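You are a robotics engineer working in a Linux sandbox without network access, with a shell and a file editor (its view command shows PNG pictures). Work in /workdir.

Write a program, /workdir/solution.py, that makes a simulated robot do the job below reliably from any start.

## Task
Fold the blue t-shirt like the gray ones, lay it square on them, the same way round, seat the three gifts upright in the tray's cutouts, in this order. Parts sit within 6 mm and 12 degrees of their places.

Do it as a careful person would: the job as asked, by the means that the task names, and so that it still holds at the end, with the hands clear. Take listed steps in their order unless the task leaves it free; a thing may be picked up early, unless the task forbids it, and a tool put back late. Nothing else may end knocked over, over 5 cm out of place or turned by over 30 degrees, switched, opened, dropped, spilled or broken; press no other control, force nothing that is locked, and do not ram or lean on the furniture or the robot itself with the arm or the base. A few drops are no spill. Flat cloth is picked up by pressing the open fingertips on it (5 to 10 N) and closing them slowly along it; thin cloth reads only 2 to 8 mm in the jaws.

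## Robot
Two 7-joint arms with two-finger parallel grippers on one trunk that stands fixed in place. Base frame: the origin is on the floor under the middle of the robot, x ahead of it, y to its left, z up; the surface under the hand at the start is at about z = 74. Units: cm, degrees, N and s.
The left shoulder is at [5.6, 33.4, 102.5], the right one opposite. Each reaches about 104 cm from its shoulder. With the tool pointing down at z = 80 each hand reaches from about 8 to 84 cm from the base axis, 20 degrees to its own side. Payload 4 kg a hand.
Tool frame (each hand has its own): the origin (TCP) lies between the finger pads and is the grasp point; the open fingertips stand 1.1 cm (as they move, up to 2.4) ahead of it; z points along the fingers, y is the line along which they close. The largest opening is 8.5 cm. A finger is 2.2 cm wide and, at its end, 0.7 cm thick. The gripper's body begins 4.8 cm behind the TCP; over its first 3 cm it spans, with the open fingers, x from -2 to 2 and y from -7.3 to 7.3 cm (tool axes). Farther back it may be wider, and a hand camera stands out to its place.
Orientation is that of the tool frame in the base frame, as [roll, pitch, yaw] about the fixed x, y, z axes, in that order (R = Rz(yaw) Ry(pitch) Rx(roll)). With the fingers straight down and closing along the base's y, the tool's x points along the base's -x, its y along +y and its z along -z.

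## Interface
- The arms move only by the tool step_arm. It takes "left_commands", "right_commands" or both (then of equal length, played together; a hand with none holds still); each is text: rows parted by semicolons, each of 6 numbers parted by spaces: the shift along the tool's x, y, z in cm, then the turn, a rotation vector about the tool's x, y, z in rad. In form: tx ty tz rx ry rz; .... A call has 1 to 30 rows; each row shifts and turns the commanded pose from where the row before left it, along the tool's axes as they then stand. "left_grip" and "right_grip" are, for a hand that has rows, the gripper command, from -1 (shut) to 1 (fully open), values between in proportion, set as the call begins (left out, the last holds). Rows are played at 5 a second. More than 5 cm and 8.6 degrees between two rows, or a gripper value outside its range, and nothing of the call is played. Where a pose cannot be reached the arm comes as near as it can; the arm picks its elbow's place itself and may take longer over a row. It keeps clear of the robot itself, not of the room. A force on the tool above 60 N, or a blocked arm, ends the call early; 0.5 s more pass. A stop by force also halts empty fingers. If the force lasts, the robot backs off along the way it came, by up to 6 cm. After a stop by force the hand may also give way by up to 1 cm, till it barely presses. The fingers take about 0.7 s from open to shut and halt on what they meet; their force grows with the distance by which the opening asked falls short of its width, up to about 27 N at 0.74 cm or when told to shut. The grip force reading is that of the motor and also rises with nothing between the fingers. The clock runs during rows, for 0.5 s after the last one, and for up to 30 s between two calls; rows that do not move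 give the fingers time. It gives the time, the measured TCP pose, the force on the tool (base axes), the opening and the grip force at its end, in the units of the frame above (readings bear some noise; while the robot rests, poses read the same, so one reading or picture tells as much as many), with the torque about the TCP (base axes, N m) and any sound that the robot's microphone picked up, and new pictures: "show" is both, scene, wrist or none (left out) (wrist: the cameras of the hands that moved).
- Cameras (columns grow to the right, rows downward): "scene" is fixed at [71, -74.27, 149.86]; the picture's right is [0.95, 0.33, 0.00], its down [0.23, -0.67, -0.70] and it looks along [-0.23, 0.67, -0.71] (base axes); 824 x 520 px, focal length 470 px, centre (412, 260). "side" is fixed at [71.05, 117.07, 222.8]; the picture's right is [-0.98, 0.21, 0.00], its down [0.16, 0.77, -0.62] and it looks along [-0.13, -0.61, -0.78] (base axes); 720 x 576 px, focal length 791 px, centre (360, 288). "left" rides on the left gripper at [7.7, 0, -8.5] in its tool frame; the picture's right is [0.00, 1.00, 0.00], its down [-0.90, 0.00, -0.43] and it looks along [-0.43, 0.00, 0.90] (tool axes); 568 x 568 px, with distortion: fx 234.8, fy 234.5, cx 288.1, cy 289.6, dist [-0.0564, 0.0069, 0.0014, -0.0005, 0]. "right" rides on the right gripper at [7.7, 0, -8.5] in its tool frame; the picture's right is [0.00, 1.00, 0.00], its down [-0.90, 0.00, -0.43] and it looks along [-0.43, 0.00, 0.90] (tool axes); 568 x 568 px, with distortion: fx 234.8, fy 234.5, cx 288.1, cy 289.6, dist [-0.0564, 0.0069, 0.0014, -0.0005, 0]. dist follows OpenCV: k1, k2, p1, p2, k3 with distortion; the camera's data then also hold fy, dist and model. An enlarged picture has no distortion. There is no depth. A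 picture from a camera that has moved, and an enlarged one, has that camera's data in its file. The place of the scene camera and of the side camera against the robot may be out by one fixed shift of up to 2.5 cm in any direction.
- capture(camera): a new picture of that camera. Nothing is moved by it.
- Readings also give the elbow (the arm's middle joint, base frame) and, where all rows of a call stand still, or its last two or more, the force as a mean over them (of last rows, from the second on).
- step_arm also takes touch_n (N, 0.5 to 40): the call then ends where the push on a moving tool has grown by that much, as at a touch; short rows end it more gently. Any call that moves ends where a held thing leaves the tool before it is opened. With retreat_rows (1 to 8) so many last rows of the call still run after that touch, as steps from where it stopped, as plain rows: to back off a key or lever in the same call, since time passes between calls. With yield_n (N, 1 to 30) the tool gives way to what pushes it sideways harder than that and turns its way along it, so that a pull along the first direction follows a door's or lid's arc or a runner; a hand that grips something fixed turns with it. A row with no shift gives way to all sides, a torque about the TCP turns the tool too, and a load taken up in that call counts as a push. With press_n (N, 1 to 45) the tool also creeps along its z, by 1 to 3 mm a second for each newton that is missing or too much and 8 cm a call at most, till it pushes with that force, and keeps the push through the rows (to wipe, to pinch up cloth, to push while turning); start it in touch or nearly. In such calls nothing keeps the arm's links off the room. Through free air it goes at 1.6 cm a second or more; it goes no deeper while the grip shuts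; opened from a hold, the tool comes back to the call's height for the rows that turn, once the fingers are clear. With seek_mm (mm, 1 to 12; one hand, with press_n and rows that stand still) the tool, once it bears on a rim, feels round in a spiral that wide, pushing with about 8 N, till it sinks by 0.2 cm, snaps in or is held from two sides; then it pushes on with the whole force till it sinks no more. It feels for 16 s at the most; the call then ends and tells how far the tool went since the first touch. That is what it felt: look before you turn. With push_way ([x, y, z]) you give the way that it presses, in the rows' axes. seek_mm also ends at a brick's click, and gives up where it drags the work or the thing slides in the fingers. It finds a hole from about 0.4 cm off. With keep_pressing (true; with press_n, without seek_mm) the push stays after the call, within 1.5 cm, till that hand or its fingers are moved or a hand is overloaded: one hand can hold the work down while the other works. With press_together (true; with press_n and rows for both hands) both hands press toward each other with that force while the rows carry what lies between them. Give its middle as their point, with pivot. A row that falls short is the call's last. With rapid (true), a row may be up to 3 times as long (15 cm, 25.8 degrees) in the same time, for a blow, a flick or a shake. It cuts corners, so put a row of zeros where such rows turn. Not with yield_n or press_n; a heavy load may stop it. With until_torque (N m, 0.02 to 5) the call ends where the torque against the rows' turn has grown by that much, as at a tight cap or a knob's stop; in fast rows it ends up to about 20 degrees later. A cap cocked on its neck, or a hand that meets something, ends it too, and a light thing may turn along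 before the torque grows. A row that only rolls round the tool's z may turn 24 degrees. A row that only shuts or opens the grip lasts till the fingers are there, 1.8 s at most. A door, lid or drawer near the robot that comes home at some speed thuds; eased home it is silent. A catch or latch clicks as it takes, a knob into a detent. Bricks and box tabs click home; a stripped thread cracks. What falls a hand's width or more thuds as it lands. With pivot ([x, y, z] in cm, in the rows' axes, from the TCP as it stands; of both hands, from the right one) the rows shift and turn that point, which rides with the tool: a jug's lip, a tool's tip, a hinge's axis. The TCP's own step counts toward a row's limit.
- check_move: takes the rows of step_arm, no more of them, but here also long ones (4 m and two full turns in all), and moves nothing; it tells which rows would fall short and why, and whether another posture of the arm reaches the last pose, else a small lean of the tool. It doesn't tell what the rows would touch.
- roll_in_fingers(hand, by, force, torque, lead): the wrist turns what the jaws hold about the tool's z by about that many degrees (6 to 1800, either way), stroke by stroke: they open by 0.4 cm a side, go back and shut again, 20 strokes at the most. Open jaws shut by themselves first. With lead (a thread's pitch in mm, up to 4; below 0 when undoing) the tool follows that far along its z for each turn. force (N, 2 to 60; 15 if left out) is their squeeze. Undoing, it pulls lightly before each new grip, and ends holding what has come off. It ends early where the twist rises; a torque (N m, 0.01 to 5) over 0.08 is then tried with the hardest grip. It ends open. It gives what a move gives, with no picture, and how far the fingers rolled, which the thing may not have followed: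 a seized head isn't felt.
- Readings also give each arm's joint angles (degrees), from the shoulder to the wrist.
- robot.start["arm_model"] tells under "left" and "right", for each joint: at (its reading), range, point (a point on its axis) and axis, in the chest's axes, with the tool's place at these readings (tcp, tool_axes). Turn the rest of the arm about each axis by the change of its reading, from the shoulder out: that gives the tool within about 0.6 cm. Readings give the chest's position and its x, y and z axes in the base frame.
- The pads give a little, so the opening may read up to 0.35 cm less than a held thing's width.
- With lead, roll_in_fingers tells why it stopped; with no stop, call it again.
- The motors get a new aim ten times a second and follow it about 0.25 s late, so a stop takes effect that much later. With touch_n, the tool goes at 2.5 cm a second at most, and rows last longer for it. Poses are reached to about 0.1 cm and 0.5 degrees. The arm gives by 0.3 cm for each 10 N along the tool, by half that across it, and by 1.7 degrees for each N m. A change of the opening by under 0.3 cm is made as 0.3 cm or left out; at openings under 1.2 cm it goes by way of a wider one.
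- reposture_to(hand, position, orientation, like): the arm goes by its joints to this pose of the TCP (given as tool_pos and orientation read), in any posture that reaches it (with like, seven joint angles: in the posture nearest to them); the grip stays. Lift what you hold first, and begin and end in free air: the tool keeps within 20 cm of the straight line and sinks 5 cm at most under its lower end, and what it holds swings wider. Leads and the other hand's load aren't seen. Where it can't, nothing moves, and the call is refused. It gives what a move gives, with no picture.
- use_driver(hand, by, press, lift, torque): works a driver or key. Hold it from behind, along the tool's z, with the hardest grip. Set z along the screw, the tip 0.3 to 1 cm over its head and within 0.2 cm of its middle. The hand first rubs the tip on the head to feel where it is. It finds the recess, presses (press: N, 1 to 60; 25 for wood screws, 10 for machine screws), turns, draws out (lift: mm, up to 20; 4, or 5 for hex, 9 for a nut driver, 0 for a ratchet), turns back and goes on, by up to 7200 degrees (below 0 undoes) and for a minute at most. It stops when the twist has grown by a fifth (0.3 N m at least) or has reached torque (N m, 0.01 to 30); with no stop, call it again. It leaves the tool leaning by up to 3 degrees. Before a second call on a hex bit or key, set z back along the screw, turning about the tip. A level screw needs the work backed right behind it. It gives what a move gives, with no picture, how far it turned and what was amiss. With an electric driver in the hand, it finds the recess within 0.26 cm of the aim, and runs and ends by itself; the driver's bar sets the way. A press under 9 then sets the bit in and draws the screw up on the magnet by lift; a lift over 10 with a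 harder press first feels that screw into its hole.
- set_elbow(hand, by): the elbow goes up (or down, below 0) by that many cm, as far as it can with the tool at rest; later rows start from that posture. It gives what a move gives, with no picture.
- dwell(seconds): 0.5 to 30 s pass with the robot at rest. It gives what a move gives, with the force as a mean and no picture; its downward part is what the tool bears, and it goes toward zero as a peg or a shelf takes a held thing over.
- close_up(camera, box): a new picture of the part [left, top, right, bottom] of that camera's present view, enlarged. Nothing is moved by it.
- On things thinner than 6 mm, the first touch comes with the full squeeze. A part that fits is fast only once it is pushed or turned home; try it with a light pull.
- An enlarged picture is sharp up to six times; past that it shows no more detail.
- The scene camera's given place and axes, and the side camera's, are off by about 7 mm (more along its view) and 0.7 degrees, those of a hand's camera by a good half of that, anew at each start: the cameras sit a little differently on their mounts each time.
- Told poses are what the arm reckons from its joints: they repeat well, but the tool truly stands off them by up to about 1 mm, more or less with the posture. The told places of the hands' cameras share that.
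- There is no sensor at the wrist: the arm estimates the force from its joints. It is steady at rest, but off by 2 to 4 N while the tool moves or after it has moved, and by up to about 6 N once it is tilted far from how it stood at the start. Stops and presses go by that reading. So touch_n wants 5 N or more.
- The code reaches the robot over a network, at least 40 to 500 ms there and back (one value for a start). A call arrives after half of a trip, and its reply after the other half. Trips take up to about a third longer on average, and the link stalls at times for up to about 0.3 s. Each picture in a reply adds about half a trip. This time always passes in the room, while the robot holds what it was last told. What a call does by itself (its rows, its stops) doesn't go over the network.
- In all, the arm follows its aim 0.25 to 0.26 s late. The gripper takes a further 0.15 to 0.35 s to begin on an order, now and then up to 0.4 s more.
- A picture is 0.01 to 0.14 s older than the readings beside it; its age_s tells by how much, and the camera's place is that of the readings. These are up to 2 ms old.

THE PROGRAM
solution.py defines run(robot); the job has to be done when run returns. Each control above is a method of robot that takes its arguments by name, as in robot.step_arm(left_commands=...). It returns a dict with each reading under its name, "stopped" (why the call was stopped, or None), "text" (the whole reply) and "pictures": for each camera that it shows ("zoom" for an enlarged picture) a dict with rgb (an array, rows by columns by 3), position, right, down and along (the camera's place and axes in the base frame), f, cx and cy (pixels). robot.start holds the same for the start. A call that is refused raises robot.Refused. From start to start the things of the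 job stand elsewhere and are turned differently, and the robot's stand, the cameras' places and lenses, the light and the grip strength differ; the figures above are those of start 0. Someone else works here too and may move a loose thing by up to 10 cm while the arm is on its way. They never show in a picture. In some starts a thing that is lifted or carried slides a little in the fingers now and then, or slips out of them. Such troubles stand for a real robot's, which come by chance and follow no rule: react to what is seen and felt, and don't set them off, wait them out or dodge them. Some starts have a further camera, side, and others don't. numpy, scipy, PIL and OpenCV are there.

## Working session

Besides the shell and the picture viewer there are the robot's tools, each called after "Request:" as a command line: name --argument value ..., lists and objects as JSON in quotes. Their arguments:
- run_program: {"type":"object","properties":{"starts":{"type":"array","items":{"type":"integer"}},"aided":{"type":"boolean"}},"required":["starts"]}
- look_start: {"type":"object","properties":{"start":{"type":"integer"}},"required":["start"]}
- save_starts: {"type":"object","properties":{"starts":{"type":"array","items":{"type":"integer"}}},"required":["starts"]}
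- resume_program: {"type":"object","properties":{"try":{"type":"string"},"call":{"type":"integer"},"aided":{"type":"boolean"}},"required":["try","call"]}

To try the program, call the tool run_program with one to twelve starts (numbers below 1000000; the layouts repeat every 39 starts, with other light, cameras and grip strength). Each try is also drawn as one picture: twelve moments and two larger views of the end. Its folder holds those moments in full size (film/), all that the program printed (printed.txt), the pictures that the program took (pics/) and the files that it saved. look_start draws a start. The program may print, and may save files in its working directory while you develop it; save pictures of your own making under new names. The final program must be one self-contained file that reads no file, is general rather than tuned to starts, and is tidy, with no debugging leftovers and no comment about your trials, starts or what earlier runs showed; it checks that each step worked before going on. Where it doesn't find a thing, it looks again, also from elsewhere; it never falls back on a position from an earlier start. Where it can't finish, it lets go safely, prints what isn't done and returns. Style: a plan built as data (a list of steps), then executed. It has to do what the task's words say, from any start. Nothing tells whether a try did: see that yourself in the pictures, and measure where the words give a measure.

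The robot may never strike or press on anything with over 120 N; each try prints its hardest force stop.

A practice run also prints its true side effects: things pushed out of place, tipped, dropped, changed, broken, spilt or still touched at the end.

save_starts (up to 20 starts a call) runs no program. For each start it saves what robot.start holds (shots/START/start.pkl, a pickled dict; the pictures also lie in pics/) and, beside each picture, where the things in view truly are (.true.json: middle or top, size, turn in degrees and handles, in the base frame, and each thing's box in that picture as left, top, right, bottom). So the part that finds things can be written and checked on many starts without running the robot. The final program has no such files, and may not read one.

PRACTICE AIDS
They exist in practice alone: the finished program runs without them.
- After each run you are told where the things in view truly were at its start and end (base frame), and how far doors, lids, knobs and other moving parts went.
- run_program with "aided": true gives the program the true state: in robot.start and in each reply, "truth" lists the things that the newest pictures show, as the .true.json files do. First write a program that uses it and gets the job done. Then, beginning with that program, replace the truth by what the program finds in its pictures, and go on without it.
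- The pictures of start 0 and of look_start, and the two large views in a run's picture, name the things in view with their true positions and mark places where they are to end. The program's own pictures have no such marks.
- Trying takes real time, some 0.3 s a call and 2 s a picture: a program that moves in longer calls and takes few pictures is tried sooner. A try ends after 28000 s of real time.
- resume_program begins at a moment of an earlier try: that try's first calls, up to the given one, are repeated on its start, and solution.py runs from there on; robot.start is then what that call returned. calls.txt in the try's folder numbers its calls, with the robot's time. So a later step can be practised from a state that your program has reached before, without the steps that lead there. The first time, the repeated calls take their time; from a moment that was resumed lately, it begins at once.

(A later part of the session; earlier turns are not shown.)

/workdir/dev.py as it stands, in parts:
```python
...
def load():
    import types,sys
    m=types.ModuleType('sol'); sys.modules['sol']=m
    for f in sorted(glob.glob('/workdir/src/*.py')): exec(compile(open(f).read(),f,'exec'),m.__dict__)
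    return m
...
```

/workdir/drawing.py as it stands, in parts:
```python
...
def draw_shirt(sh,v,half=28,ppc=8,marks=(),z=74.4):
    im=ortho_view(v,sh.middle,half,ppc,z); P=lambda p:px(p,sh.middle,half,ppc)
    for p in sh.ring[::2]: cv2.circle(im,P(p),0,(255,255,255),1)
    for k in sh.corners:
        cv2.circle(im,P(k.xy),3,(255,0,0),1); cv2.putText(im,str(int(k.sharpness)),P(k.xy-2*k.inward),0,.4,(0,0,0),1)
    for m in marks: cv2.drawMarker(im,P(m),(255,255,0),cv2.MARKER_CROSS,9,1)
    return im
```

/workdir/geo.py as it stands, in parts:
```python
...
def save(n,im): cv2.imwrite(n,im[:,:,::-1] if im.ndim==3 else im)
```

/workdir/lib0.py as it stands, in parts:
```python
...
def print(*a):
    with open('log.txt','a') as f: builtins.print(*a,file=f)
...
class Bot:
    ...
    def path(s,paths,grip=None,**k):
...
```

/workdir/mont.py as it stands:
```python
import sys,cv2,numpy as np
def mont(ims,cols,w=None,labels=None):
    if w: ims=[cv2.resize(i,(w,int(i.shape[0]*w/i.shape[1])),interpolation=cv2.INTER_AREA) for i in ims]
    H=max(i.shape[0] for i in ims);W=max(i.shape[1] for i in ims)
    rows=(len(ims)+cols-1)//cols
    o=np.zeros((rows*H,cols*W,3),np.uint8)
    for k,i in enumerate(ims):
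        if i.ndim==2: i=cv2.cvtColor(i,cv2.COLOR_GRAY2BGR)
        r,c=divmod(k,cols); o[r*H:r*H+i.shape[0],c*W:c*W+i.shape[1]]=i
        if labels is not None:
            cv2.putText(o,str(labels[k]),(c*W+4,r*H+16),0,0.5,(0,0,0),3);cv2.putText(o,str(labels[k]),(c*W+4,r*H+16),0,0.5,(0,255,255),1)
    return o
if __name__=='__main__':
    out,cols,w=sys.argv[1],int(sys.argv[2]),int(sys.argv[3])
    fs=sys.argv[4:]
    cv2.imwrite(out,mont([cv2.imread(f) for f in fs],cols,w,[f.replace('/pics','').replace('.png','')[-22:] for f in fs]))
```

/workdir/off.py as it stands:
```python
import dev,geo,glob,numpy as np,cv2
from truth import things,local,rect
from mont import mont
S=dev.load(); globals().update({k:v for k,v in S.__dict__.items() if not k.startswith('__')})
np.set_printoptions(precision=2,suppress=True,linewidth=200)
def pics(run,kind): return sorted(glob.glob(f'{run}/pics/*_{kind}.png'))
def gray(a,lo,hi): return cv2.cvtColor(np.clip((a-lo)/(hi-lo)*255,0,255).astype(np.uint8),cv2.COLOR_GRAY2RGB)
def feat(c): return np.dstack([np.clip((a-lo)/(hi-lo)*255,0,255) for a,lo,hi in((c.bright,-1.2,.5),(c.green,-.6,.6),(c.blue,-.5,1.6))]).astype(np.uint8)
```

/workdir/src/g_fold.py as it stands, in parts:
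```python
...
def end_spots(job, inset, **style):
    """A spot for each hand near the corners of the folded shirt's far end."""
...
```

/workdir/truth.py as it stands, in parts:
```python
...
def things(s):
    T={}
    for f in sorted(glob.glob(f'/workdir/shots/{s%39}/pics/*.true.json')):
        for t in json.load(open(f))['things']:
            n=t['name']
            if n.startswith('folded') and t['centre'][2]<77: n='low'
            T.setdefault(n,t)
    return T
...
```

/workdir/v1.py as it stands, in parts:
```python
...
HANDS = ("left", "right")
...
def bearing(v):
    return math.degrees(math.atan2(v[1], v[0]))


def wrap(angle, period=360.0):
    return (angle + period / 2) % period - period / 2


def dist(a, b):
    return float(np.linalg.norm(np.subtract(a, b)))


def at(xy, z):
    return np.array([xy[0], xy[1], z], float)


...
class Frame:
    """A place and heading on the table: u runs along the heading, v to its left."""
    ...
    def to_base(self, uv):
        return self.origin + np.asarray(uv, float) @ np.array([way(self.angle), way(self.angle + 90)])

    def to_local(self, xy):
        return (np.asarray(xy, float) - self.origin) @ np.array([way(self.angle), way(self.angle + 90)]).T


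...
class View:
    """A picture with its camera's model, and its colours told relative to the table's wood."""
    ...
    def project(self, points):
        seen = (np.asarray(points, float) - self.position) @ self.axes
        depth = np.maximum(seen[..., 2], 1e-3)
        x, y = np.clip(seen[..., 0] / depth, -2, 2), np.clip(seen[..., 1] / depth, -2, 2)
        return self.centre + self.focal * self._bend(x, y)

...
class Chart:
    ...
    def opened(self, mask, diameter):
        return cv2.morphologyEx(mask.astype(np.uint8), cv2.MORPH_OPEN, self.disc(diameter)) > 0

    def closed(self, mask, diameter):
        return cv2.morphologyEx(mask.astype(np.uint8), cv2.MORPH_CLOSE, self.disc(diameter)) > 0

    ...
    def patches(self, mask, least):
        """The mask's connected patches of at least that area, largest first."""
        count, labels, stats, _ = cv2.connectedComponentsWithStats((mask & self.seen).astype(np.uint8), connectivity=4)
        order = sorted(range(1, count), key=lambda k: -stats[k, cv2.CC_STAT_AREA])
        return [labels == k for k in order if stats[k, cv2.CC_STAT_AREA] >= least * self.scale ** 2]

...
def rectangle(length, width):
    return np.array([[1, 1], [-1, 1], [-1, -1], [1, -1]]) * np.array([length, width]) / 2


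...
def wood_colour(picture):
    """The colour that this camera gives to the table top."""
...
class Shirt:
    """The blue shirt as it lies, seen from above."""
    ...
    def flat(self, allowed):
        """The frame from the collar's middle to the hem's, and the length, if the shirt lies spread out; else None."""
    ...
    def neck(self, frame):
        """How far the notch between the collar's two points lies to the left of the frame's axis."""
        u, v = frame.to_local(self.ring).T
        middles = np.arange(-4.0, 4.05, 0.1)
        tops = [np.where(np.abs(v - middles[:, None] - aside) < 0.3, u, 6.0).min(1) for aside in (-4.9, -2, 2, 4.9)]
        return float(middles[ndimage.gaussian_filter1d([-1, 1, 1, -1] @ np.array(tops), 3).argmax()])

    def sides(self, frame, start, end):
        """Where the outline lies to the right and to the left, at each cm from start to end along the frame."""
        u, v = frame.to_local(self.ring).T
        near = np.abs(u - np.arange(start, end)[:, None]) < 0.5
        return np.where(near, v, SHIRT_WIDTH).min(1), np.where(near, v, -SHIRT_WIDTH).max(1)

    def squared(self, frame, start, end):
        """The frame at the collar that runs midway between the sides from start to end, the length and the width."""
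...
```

View /workdir/runs/019_start4025/film.png

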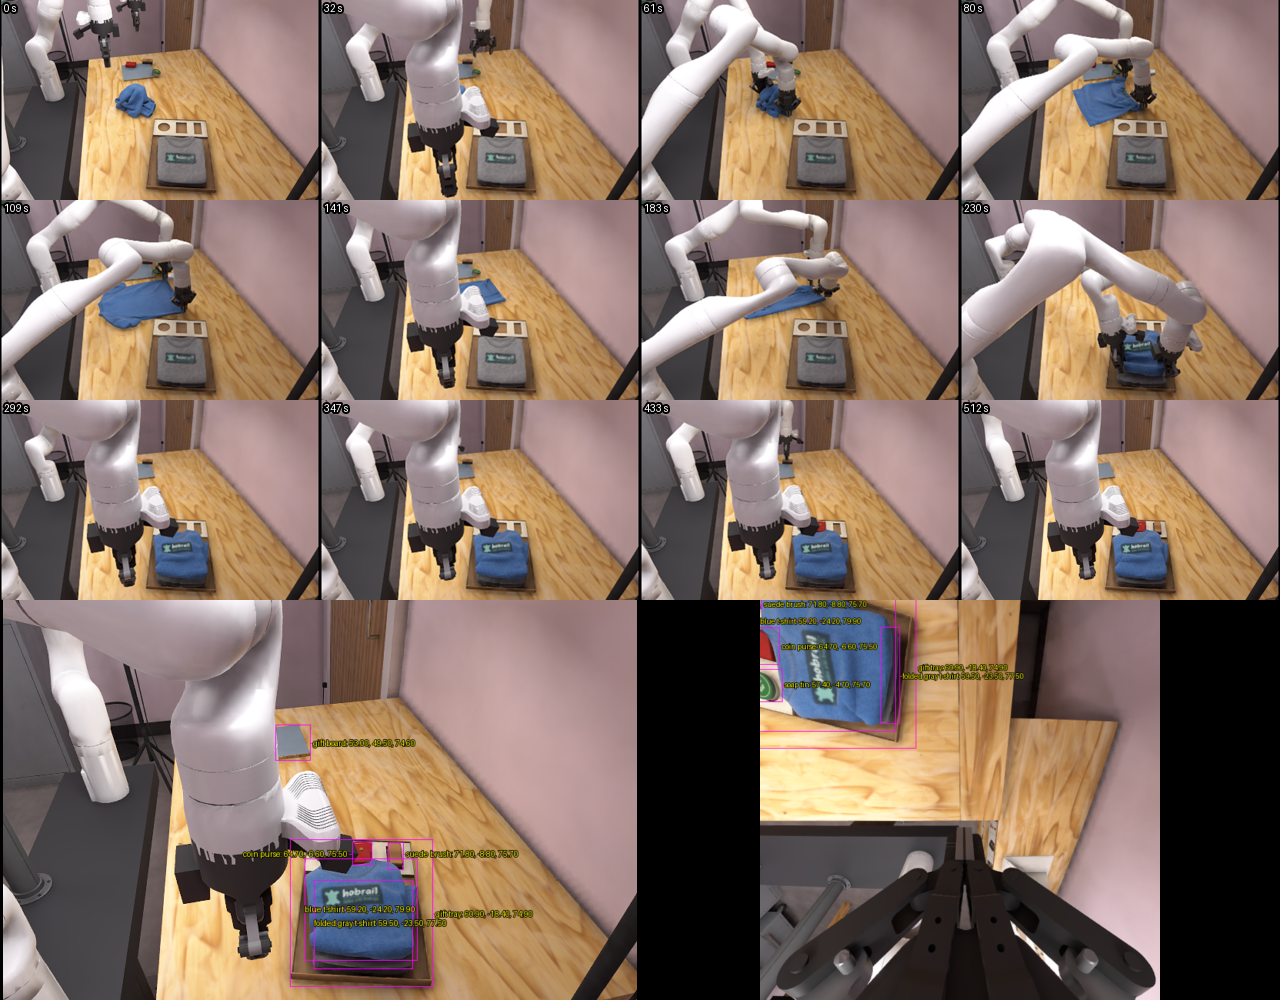

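```bash
cd /workdir; cat drawing.py; cat truth.py; cat > ev.py <<'E'
"""plain runs: the program's looks at the shirt, and the last one against the true pile"""
import sys,os
from off import *
from drawing import draw_shirt
def looks(r):
    W={}
    for h in HANDS:
        f=[x for x in sorted(glob.glob(r+f'/pics/*_{h}.png')) if not os.path.basename(x).startswith('000')][0]; W[h]=wood_colour(geo.load(f))
    wood=(W['left']+W['right'])/2; out=[]
    for f in sorted(glob.glob(r+'/pics/*_zoom.png')):
        p=geo.load(f)
        if p['position'][2]>121 and p['along'][2]<-.8:
            v=View(p,W['left' if p['position'][1]>0 else 'right'])
            try: out.append((os.path.basename(f)[:3],v,Shirt([v],74.8)))
            except Trouble: pass
    return out
def draw(v,pile,ppc=12):
    g=(np.arange(32*ppc)+.5)/ppc-16; U,V=np.meshgrid(-g,-g,indexing='ij'); xy=pile.to_base(np.stack([U,V],-1))
    im=cv2.remap(v.rgb,v.project(np.concatenate([xy,np.full((*U.shape,1),79.8)],-1)).astype(np.float32),None,cv2.INTER_LINEAR)
    P=lambda q:(int((16-q[1])*ppc),int((16-q[0])*ppc))
    cv2.rectangle(im,P((11.45,9.45)),P((-11.45,-9.45)),(255,255,0),1)
    return im[:,:,::-1]
def true_pile(r):
    T=things(int(r.split('start')[1])%39)['folded gray t-shirt']; return Frame(np.array(T['centre'][:2]),T['yaw']+90)
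if __name__=='__main__':
    ims=[];lab=[]
    if sys.argv[1]=='all':
        for r in sys.argv[2:]:
            for n,v,s in looks(r): ims.append(draw_shirt(s,v,28,5,z=74.8)[:,:,::-1]); lab.append(r[-4:]+' '+n)
        cv2.imwrite('/tmp/m.png',mont(ims,8,240,lab))
    else:
        for r in sorted(glob.glob(sys.argv[1])):
            pile=true_pile(r); n,v,_=looks(r)[-1]; s=Shirt([v],79.8); u,w=pile.to_local(s.ring).T
            side=(u>-9)&(u<6); back=(np.abs(w)<6.5)&(u<0)
            print(r[-4:],f'u {u.min():.1f}({np.median(u[back]):.1f})..{u.max():.1f}  v {w.min():.1f}({np.median(w[side&(w<0)]):.1f})..{w.max():.1f}({np.median(w[side&(w>0)]):.1f}) area {s.area:.0f} neck {-s.neck(Frame(pile.to_base([u.max(),0]),pile.angle+180)):.1f}')
            ims.append(draw(v,pile)); lab.append(r[-4:])
            im=cv2.imread(sorted(glob.glob(r+'/film/*.png'))[-1]); p=geo.load(r+'/pics/000_scene.png') if os.path.exists(r+'/pics/000_scene.png') else geo.load(f"shots/{int(r.split('start')[1])%39}/pics/000_scene.png")
            k=im.shape[1]/p['rgb'].shape[1]; c=View(p,np.ones(3)).project(at(pile.to_base([4,0]),79))*k; h=21*p['f']*k/dist(at(pile.origin,79),p['position'])
            ims.append(cv2.resize(cv2.getRectSubPix(im,(int(2*h),int(2*h)),(float(c[0]),float(c[1]))),(384,384),interpolation=cv2.INTER_CUBIC)); lab.append('end')
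        cv2.imwrite('/tmp/m.png',mont(ims,4,384,lab))
E
python3 ev.py 'runs/019*'; ls runs/019_start4025/pics | head -4
```

```text
import numpy as np,cv2
def ortho_view(v,mid,half,ppc,z=74.4):
    n=int(2*half*ppc); g=(np.arange(n)+.5)/ppc-half
    X=np.stack(np.broadcast_arrays(mid[0]+g[:,None],mid[1]+g[None,:],np.float64(z)),-1)
    return cv2.remap(v.rgb,v.project(X).astype(np.float32),None,cv2.INTER_LINEAR)
def px(p,mid,half,ppc): return (int((p[1]-mid[1]+half)*ppc),int((p[0]-mid[0]+half)*ppc))
def draw_shirt(sh,v,half=28,ppc=8,marks=(),z=74.4):
    im=ortho_view(v,sh.middle,half,ppc,z); P=lambda p:px(p,sh.middle,half,ppc)
    for p in sh.ring[::2]: cv2.circle(im,P(p),0,(255,255,255),1)
    for k in sh.corners:
        cv2.circle(im,P(k.xy),3,(255,0,0),1); cv2.putText(im,str(int(k.sharpness)),P(k.xy-2*k.inward),0,.4,(0,0,0),1)
    for m in marks: cv2.drawMarker(im,P(m),(255,255,0),cv2.MARKER_CROSS,9,1)
    return im
import json,glob,numpy as np
def things(s):
    T={}
    for f in sorted(glob.glob(f'/workdir/shots/{s%39}/pics/*.true.json')):
        for t in json.load(open(f))['things']:
            n=t['name']
            if n.startswith('folded') and t['centre'][2]<77: n='low'
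            T.setdefault(n,t)
    return T
def rect(t):
    a=np.radians(t['yaw']); R=np.array([[np.cos(a),-np.sin(a)],[np.sin(a),np.cos(a)]])
    return np.array(t['centre'][:2])+(np.array([[1,1],[1,-1],[-1,-1],[-1,1]])*np.array(t['size'][:2])/2)@R.T
def local(t,u,v,z):
    a=np.radians(t['yaw']); return np.array([t['centre'][0]+u*np.cos(a)-v*np.sin(a),t['centre'][1]+u*np.sin(a)+v*np.cos(a),z])
4018 u -10.2(-10.1)..12.0  v -10.4(-9.3)..8.3(8.0) area 375 neck -1.1
4025 u -11.1(-10.7)..12.8  v -10.3(-9.3)..11.0(10.0) area 421 neck 2.8
4035 u -11.8(-11.1)..13.2  v -11.1(-10.9)..10.4(9.9) area 468 neck 1.6
4040 u -11.1(-10.9)..12.2  v -10.3(-9.5)..9.8(8.9) area 406 neck -1.8
4044 u -9.8(-9.7)..12.6  v -11.0(-9.4)..8.7(8.3) area 395 neck -0.5
4048 u -11.4(-11.2)..10.7  v -9.4(-8.9)..9.7(8.8) area 372 neck -0.9
000_left.json
000_left.png
000_right.json
000_right.png
```

View /tmp/m.png

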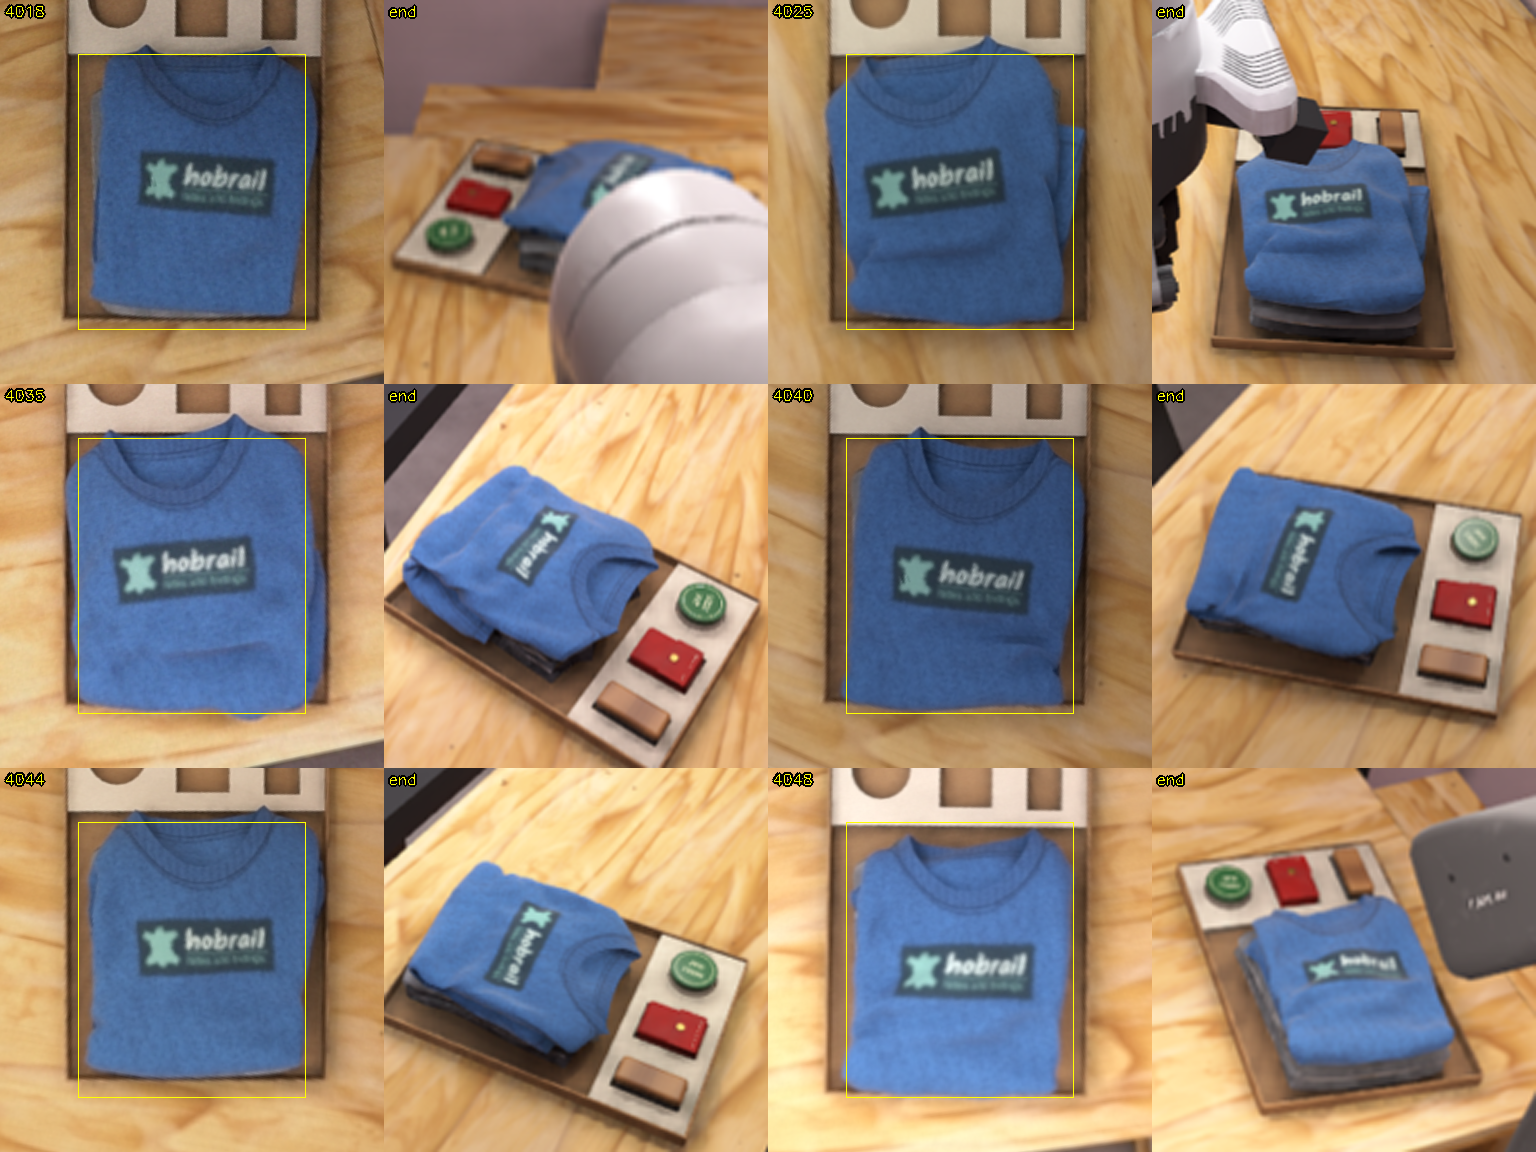

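```bash
cd /workdir; python3 ev.py all runs/019_start4025 runs/019_start4035 runs/019_start4018; python3 -c "
from PIL import Image; print(Image.open('/tmp/m.png').size)"
```

```text
(1920, 2160)
```

View /tmp/m.png

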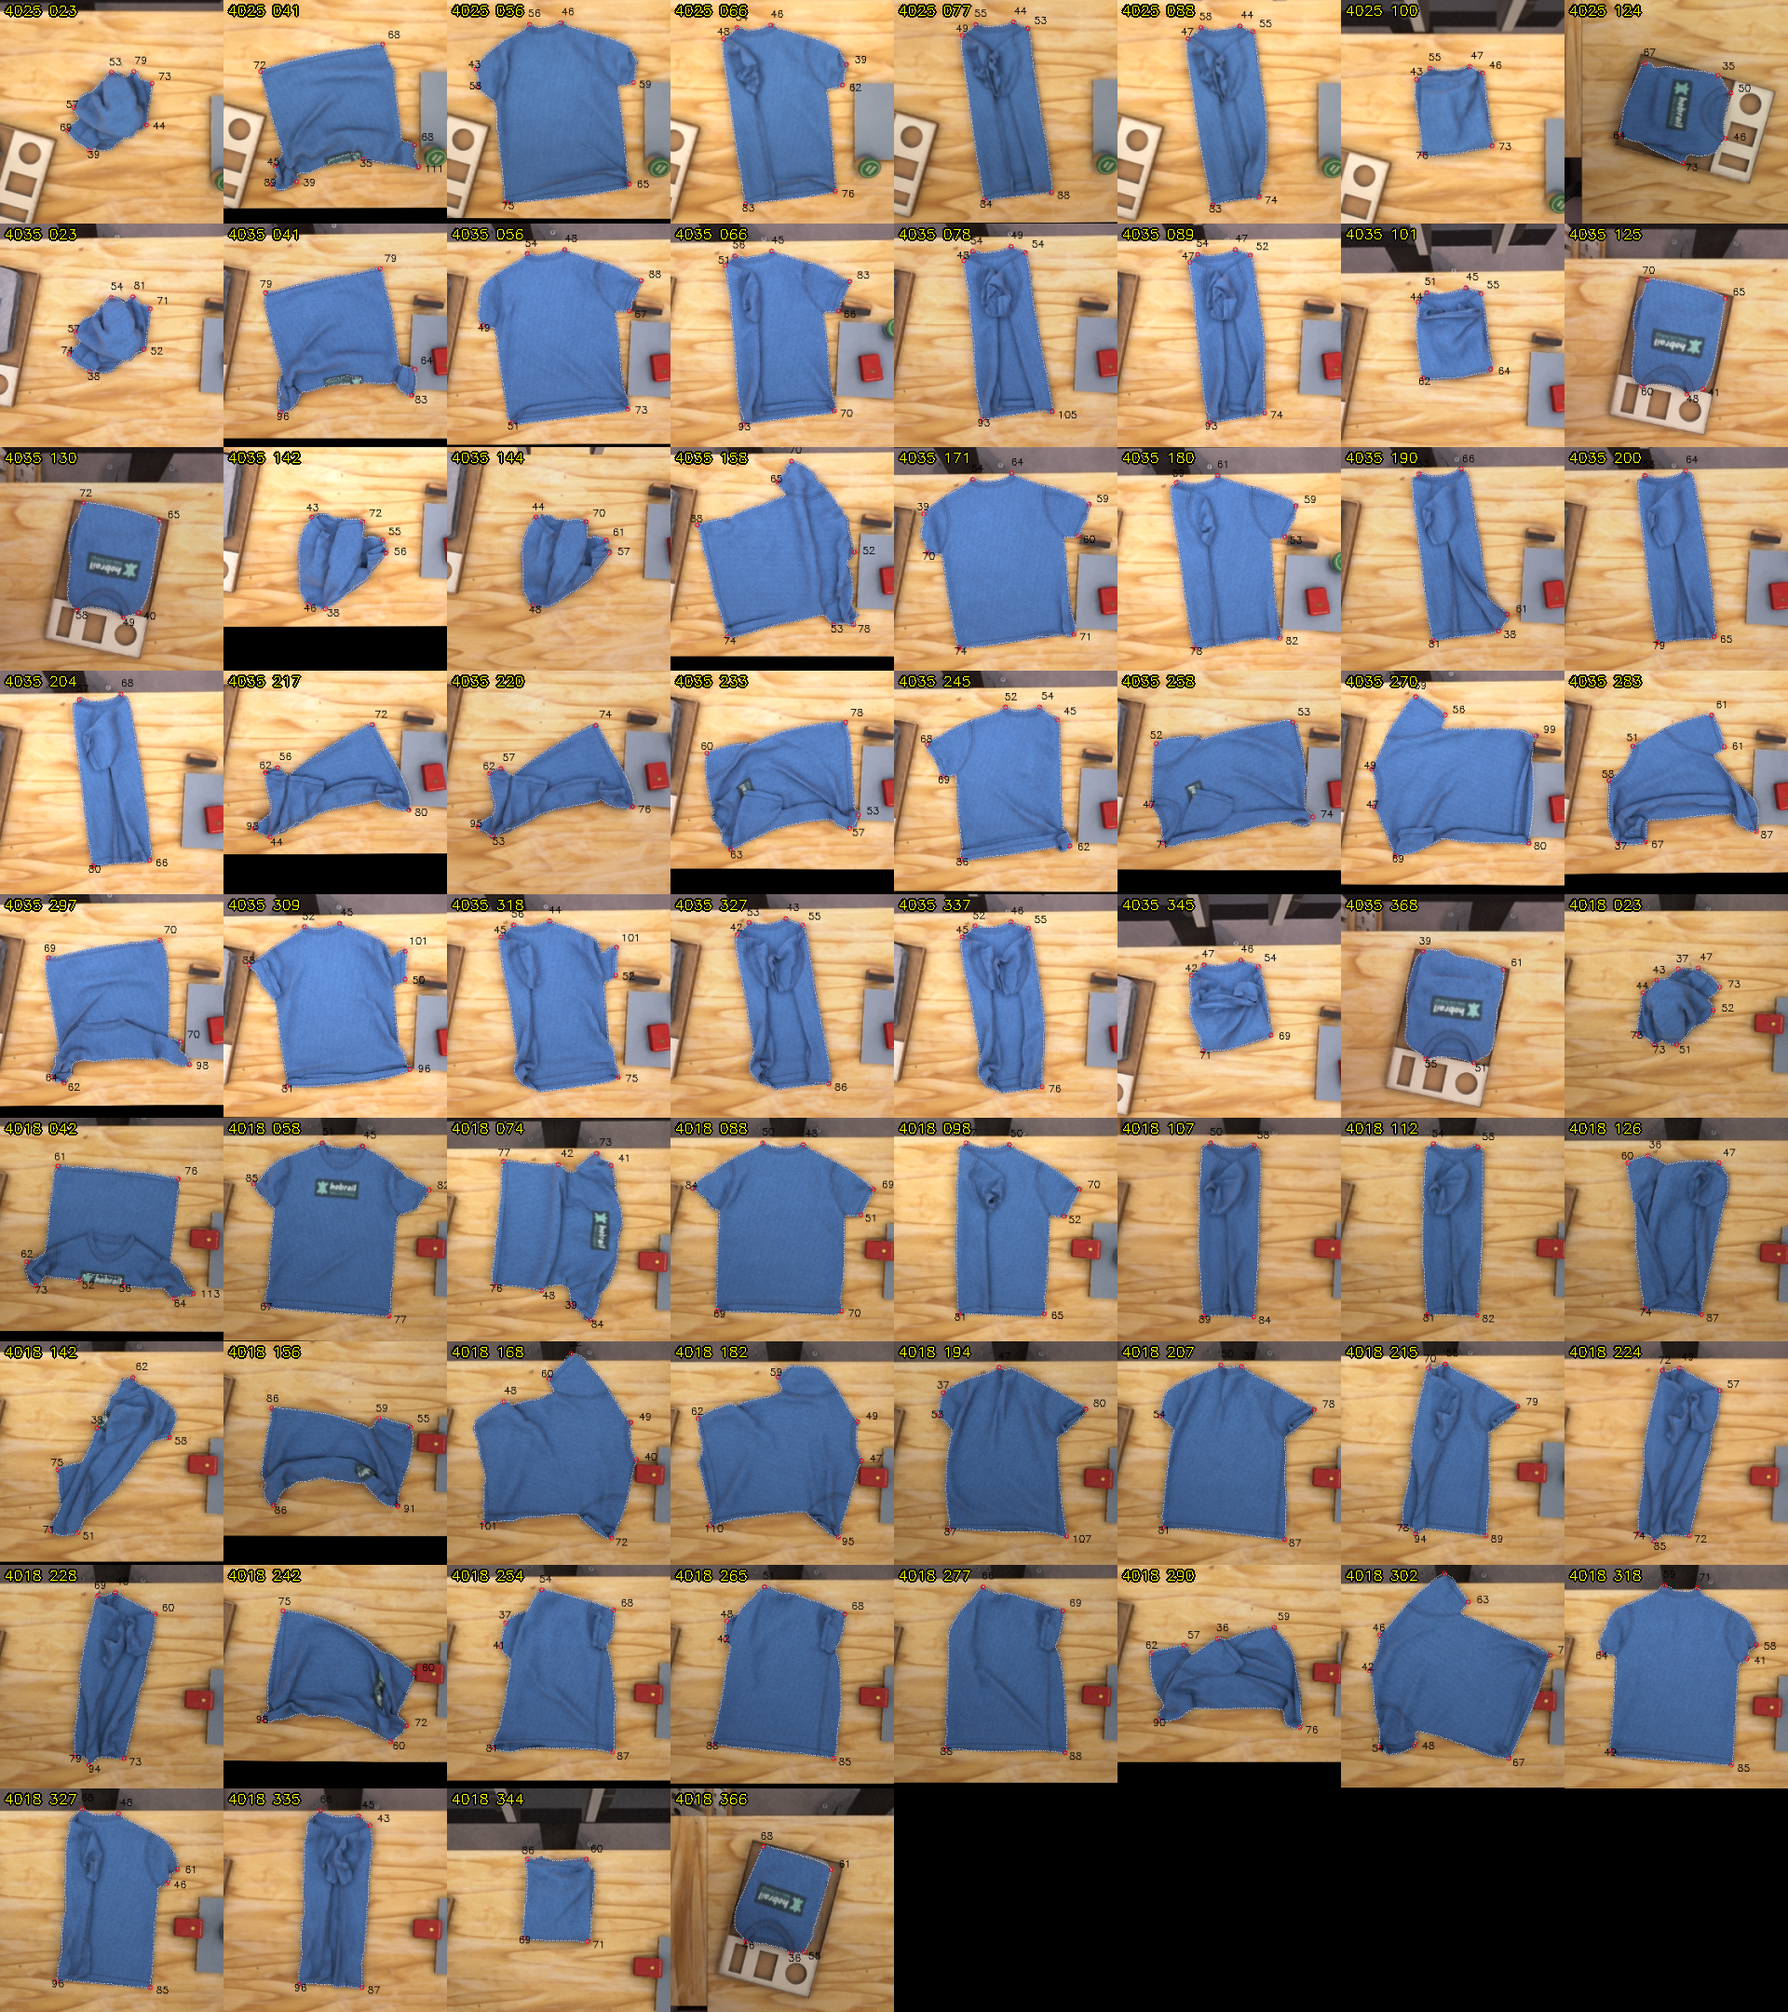

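```bash
cd /workdir; python3 sides.py 'runs/01[78]*' 2>&1 | cut -d'|' -f1-3 | cut -c1-150
```

```text
3003 r ll 1 (13,18.6)>1.5 mid 10.0 (40,13.3)>3.5 mid 8.4 | line 9.2 9.6 9.5 9.1 8.6 7.6 | far side moved 0.0 0.3 
3003 l ll 2 (13,20.6)>-0.3 mid 10.1 (42,11.8)>4.7 mid 8.2 | line 9.3 9.8 9.7 10.2 10.1 9.4 | far side moved 0.2 0.3 
3004 r rl 1 (10,24.0)>-4.0 mid 10.0 (39,12.6)>3.7 mid 8.1 | line 8.6 8.7 8.8 8.7 8.5 6.6 | far side moved 0.2 0.6 
3004 l ll 1 (14,18.6)>2.5 mid 10.5 (38,13.1)>3.3 mid 8.2 | line 9.8 10.8 10.4 9.3 7.8 7.4 | far side moved -0.0 0.2 
3008 r ll 1 (12,19.8)>-0.1 mid 9.8 (41,14.4)>3.3 mid 8.9 | line 7.8 8.2 8.3 8.4 8.3 7.8 | far side moved 0.7 1.0 
3008 l ll 2 (9,15.6)>4.2 mid 9.9 (42,9.2)>5.9 mid 7.5 | line 9.3 9.6 9.5 9.8 10.0 9.2 | far side moved 0.3 0.4 
3011 r ll 1 (13,18.2)>1.5 mid 9.8 (41,14.0)>3.6 mid 8.8 | line 8.9 8.8 8.9 9.0 8.8 8.5 | far side moved 0.2 0.4 
3011 l ll 2 (12,21.9)>-3.1 mid 9.4 (43,11.1)>4.2 mid 7.7 | line 9.0 9.2 9.5 9.7 9.9 8.7 | far side moved 0.3 0.7 
3021 r ll 1 (12,19.2)>0.3 mid 9.8 (41,14.5)>3.7 mid 9.1 | line 9.0 8.8 8.6 9.2 8.9 8.4 | far side moved 0.5 0.9 
3021 l ll 2 (11,20.7)>-2.0 mid 9.4 (43,8.8)>4.8 mid 6.8 | line 8.5 8.5 8.7 9.1 9.2 8.4 | far side moved 0.2 0.3 
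3029 r ll 1 (12,20.5)>0.1 mid 10.3 (42,13.5)>2.8 mid 8.2 | line 9.4 9.0 8.8 8.8 8.4 7.6 | far side moved 0.0 0.4 
3029 l ll 2 (11,21.1)>-1.0 mid 10.1 (42,12.5)>4.4 mid 8.4 | line 10.0 10.2 10.1 10.5 9.8 8.9 | far side moved 0.3 0.6 
3042 r ll 1 (13,19.7)>-0.9 mid 9.4 (41,12.2)>5.0 mid 8.6 | line 7.4 7.9 7.7 7.8 8.0 8.2 | far side moved 0.2 0.3 
3042 l ll 1 (11,21.5)>-3.7 mid 8.9 (41,14.3)>2.0 mid 8.1 | line 9.0 8.7 8.6 7.9 6.2 5.8 | far side moved 0.0 0.7 
3050 r ll 1 (12,20.9)>-2.1 mid 9.4 (41,15.1)>2.0 mid 8.5 | line 8.5 8.8 8.7 8.8 8.5 8.0 | far side moved 0.0 0.0 
3050 l ll 2 (13,18.6)>-1.1 mid 8.8 (42,7.3)>1.5 mid 4.4 | line 8.0 8.1 8.0 8.2 7.8 6.6 | far side moved 0.1 0.3 
3069 r ll 1 (11,19.8)>-1.7 mid 9.0 (41,14.2)>2.9 mid 8.6 | line 7.6 7.6 7.7 7.4 7.4 7.4 | far side moved 0.5 0.7 
3069 l ll 2 (12,21.6)>-3.9 mid 8.9 (43,6.6)>3.0 mid 4.8 | line 7.6 7.8 7.8 8.0 7.8 6.8 | far side moved 0.5 0.5 
3074 r ll 1 (13,20.7)>-2.0 mid 9.4 (41,15.0)>2.3 mid 8.6 | line 8.7 8.8 8.7 8.6 8.3 8.3 | far side moved 0.3 0.5 
3074 l ll 2 (13,17.2)>0.4 mid 8.8 (42,9.4)>2.2 mid 5.8 | line 9.8 9.8 9.4 9.3 8.9 8.3 | far side moved 0.2 0.5 
3512 r ll 1 (14,19.0)>-0.1 mid 9.5 (41,13.9)>3.4 mid 8.7 | line 10.1 9.1 8.7 8.8 8.0 7.5 | far side moved -0.0 0.3 
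3512 l ll 1 (11,22.0)>-4.4 mid 8.8 (42,14.3)>2.0 mid 8.1 | line 7.9 8.2 8.3 8.2 8.0 7.9 | far side moved 0.4 0.7 
3512 r ll 1 (12,16.5)>1.9 mid 9.2 (39,12.6)>4.4 mid 8.5 | line 7.6 8.2 8.4 8.6 8.7 7.9 | far side moved 0.3 0.5 
3512 l ll 1 (13,19.5)>-1.4 mid 9.0 (41,13.7)>2.8 mid 8.2 | line 8.1 8.5 8.6 8.4 8.0 7.6 | far side moved -0.0 0.4 
3525 r ll 1 (11,19.5)>0.4 mid 9.9 (41,14.0)>3.1 mid 8.6 | line 9.9 9.9 9.9 9.8 8.9 8.3 | far side moved 0.2 0.1 
3525 l ll 2 (9,19.1)>-2.4 mid 8.3 (43,8.1)>1.2 mid 4.6 | line 8.4 8.5 8.5 8.7 8.6 8.4 | far side moved 0.5 0.5 
3525 r ll 1 (11,22.6)>-3.6 mid 9.5 (42,14.4)>2.7 mid 8.5 | line 8.6 8.9 8.7 8.5 8.9 8.7 | far side moved -0.0 0.4 
3525 l ll 2 (9,20.8)>-3.2 mid 8.8 (42,9.2)>2.9 mid 6.1 | line 8.4 8.3 8.3 8.7 8.7 7.8 | far side moved 0.2 0.5 
```

```bash
cd /workdir; cat > skew.py <<'E'
"""what on the table foretells the collar's sideways offset on the pile"""
import sys
from ev import *
class J: pass
def points(s,f):
    u,v=f.to_local(s.ring).T; n=s.neck(f)
    return [u[np.abs(v-n-k)<.6].min() for k in (4.9,-4.9)]
def logo(s,pile):
    c=s.chart; g=c.opened((c.green>np.median(c.green[s.mask])+.1)&ndimage.binary_erosion(s.mask,iterations=3),.7)
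    p=c.patches(c.closed(g,2),5)[0]; uv=pile.to_local(c.xy[p]); w,e=np.linalg.eigh(np.cov(uv.T))
    return uv.mean(0)[1],wrap(bearing(e[:,1])-90,180)
rows=[]
for r in sorted(sum((glob.glob(a) for a in sys.argv[1:]),[])):
    L=looks(r); pile=true_pile(r); last=-9
    for k,(n,v,s) in enumerate(L):
        if dist(s.middle,pile.origin)<5 and k>2 and 250<L[k-1][2].area<480 and dist(L[k-1][2].middle,pile.origin)>10 or (dist(s.middle,pile.origin)<5 and 0):
            j=k-1
            strip=Shirt([L[j-1][1]],74.8); flat=[x[2].flat(9) for x in L[max(j-6,0):j] if x[2].area>1150]
            if not flat or not flat[-1]: continue
            f0=flat[-1][0]; f1,_,w1=strip.squared(f0,5,24)
            b=Shirt([L[j][1]],75.6); f2,ln,w2=b.squared(f1,6,19)
            job=J(); job.shirt_frame,job.shirt_length,job.shirt=f2,ln,b
            sp=end_spots(job,1.5); tl,tr=(f2.to_local(sp[h].xy) for h in HANDS)
            neck=f2.to_local(f1.to_base([0,strip.neck(f1)]))[1]; pl,pr=points(strip,f1); tilt=np.degrees((pl-pr)/9.8)-wrap(f1.angle-f2.angle)
            hl,hr=strip.sides(f1,36,40); astray=(hl+hr).mean()/2
            e=Shirt([v],79.8); uv=pile.to_local(e.ring); nk=-e.neck(Frame(pile.to_base([uv[:,0].max(),0]),pile.angle+180)); lv,la=logo(e,pile)
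            back=uv[(uv[:,0]<-6)&(uv[:,0]>-9),1]; mid=(back.max()+back.min())/2
            rows.append((tl[0]-tr[0],neck,tilt,astray,wrap(f2.angle-f1.angle),nk-mid,la))
            print(r[-4:],n,f'w {w1:.1f} {w2:.1f} du {tl[0]-tr[0]:5.1f} neck {neck:5.1f} collar tilt {tilt:5.1f} astray {astray:5.1f} dframe {rows[-1][4]:5.1f} turn {wrap(pile.angle-f2.angle):4.0f}| neck {nk:5.1f} back {mid:5.1f} logo {lv:5.1f} {la:5.1f} ext {uv[:,1].min():.1f} {uv[:,1].max():.1f}')
R=np.array(rows); print(np.corrcoef(R.T)[-2:].round(2)); np.save('/tmp/skew.npy',R)
E
python3 skew.py 'runs/01[6789]*' 2>&1 | tail -40
```

```text
2030 092 w 16.7 16.4 du  -0.4 neck  -2.0 collar tilt  -9.2 astray   0.7 dframe  -3.9 turn    6| neck   0.1 back   1.0 logo   2.8 -10.1 ext -8.0 9.9
2032 110 w 17.0 17.0 du   0.6 neck   0.9 collar tilt   5.6 astray  -0.4 dframe   3.0 turn   -3| neck  -0.9 back  -0.2 logo   0.5  -7.9 ext -9.7 9.2
2034 092 w 16.1 16.4 du  -0.7 neck  -1.7 collar tilt  -1.3 astray   0.0 dframe  -0.4 turn   22| neck  -4.0 back  -0.9 logo  -0.9 -17.3 ext -11.2 7.2
2037 121 w 15.2 16.1 du   0.2 neck   2.7 collar tilt   5.1 astray   0.2 dframe   0.9 turn  -18| neck   0.8 back  -0.3 logo   3.2  -9.4 ext -9.2 8.3
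2040 105 w 16.5 16.5 du  -0.3 neck   0.4 collar tilt   2.6 astray  -0.6 dframe   0.8 turn  -23| neck  -0.4 back   0.1 logo   1.4  -8.6 ext -9.6 8.8
2042 188 w 16.7 16.8 du  -0.5 neck  -2.9 collar tilt  -2.3 astray   0.3 dframe  -1.5 turn  -17| neck  -4.0 back   0.2 logo  -0.6 -16.6 ext -10.0 8.9
3003 117 w 19.0 19.2 du  -0.7 neck  -0.2 collar tilt   0.6 astray  -0.2 dframe  -0.5 turn -107| neck   0.2 back   1.1 logo   1.7  -5.7 ext -9.6 12.1
3004 137 w 18.2 18.5 du  -0.6 neck  -1.1 collar tilt   1.4 astray   1.1 dframe   1.8 turn   -8| neck  -2.1 back   0.2 logo   0.8 -15.6 ext -11.7 10.4
3008 115 w 17.5 17.5 du   0.0 neck  -1.0 collar tilt   3.5 astray   0.1 dframe  -0.5 turn  -22| neck  -0.7 back   0.1 logo   0.6  -5.2 ext -9.4 9.7
3011 116 w 18.2 17.9 du   0.0 neck   0.2 collar tilt   1.9 astray  -0.2 dframe   0.5 turn   64| neck  -2.2 back   0.3 logo   1.3 -15.2 ext -9.6 11.6
3021 115 w 17.3 17.8 du   0.4 neck   0.3 collar tilt   2.8 astray  -0.1 dframe   1.2 turn  -15| neck   0.4 back   1.0 logo   2.4  -8.6 ext -8.5 10.0
3029 116 w 19.0 19.1 du  -0.5 neck  -1.2 collar tilt   1.5 astray  -0.4 dframe   0.3 turn    1| neck  -1.9 back  -0.4 logo  -0.5  -9.9 ext -11.1 9.7
3042 112 w 15.8 16.3 du  -0.1 neck  -0.3 collar tilt  -2.1 astray  -0.3 dframe  -0.0 turn  -90| neck   0.3 back   0.7 logo   1.6  -7.4 ext -9.7 11.3
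3069 143 w 14.7 14.9 du   0.7 neck   0.5 collar tilt   2.5 astray  -0.6 dframe   1.3 turn    8| neck  -2.1 back  -0.9 logo  -0.0 -11.6 ext -9.9 9.0
3074 149 w 17.8 18.1 du  -0.5 neck  -1.3 collar tilt  -1.2 astray   0.0 dframe  -3.2 turn  -10| neck  -0.0 back  -0.4 logo   2.9 -14.6 ext -10.9 9.6
3512 110 w 16.7 16.8 du   0.9 neck   1.1 collar tilt   4.5 astray   0.2 dframe   3.1 turn  -15| neck  -0.6 back  -0.1 logo   1.1  -9.6 ext -9.9 8.4
3512 206 w 16.8 17.0 du  -0.6 neck   0.4 collar tilt  -0.5 astray   0.6 dframe   1.7 turn   -8| neck   0.1 back   0.6 logo   1.6 -12.3 ext -10.7 9.4
4018 366 w 16.4 16.6 du  -0.4 neck  -0.3 collar tilt   3.6 astray  -0.0 dframe  -0.9 turn  -10| neck  -1.1 back  -0.2 logo   0.2 -13.9 ext -10.4 8.3
4025 124 w 17.4 17.4 du  -0.2 neck   0.3 collar tilt   3.9 astray  -0.8 dframe  -1.1 turn   67| neck   2.8 back   0.3 logo   3.4  -1.5 ext -10.3 11.0
4035 125 w 16.0 17.2 du  -0.6 neck  -0.9 collar tilt  -2.6 astray  -1.0 dframe  -3.1 turn  -16| neck  -0.1 back  -0.5 logo   1.9  -6.2 ext -10.6 9.4
4040 215 w 16.8 17.1 du   0.2 neck  -0.5 collar tilt  -4.3 astray   0.0 dframe  -2.1 turn   18| neck  -1.8 back   0.6 logo   1.3 -15.7 ext -10.3 9.8
4044 137 w 17.0 17.5 du  -0.2 neck  -0.4 collar tilt  -0.0 astray   0.3 dframe  -0.4 turn   10| neck  -0.5 back  -0.3 logo   0.7  -8.1 ext -11.0 8.7
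4048 304 w 16.0 16.3 du   0.3 neck  -0.2 collar tilt   2.2 astray   0.4 dframe   1.8 turn  -10| neck  -0.9 back   0.7 logo   1.1  -9.9 ext -9.4 9.7
[[ 0.09  0.55  0.3  -0.36 -0.06  1.    0.75]
 [ 0.15  0.36  0.29 -0.46  0.05  0.75  1.  ]]
```

```bash
cd /workdir; python3 mont.py /tmp/m.png 4 400 runs/018_start3069/look*hang.png runs/018_start3050/look*hang.png runs/018_start3042/look*hang.png runs/018_start3525/look3*hang.png
```

```text
(no output)
```

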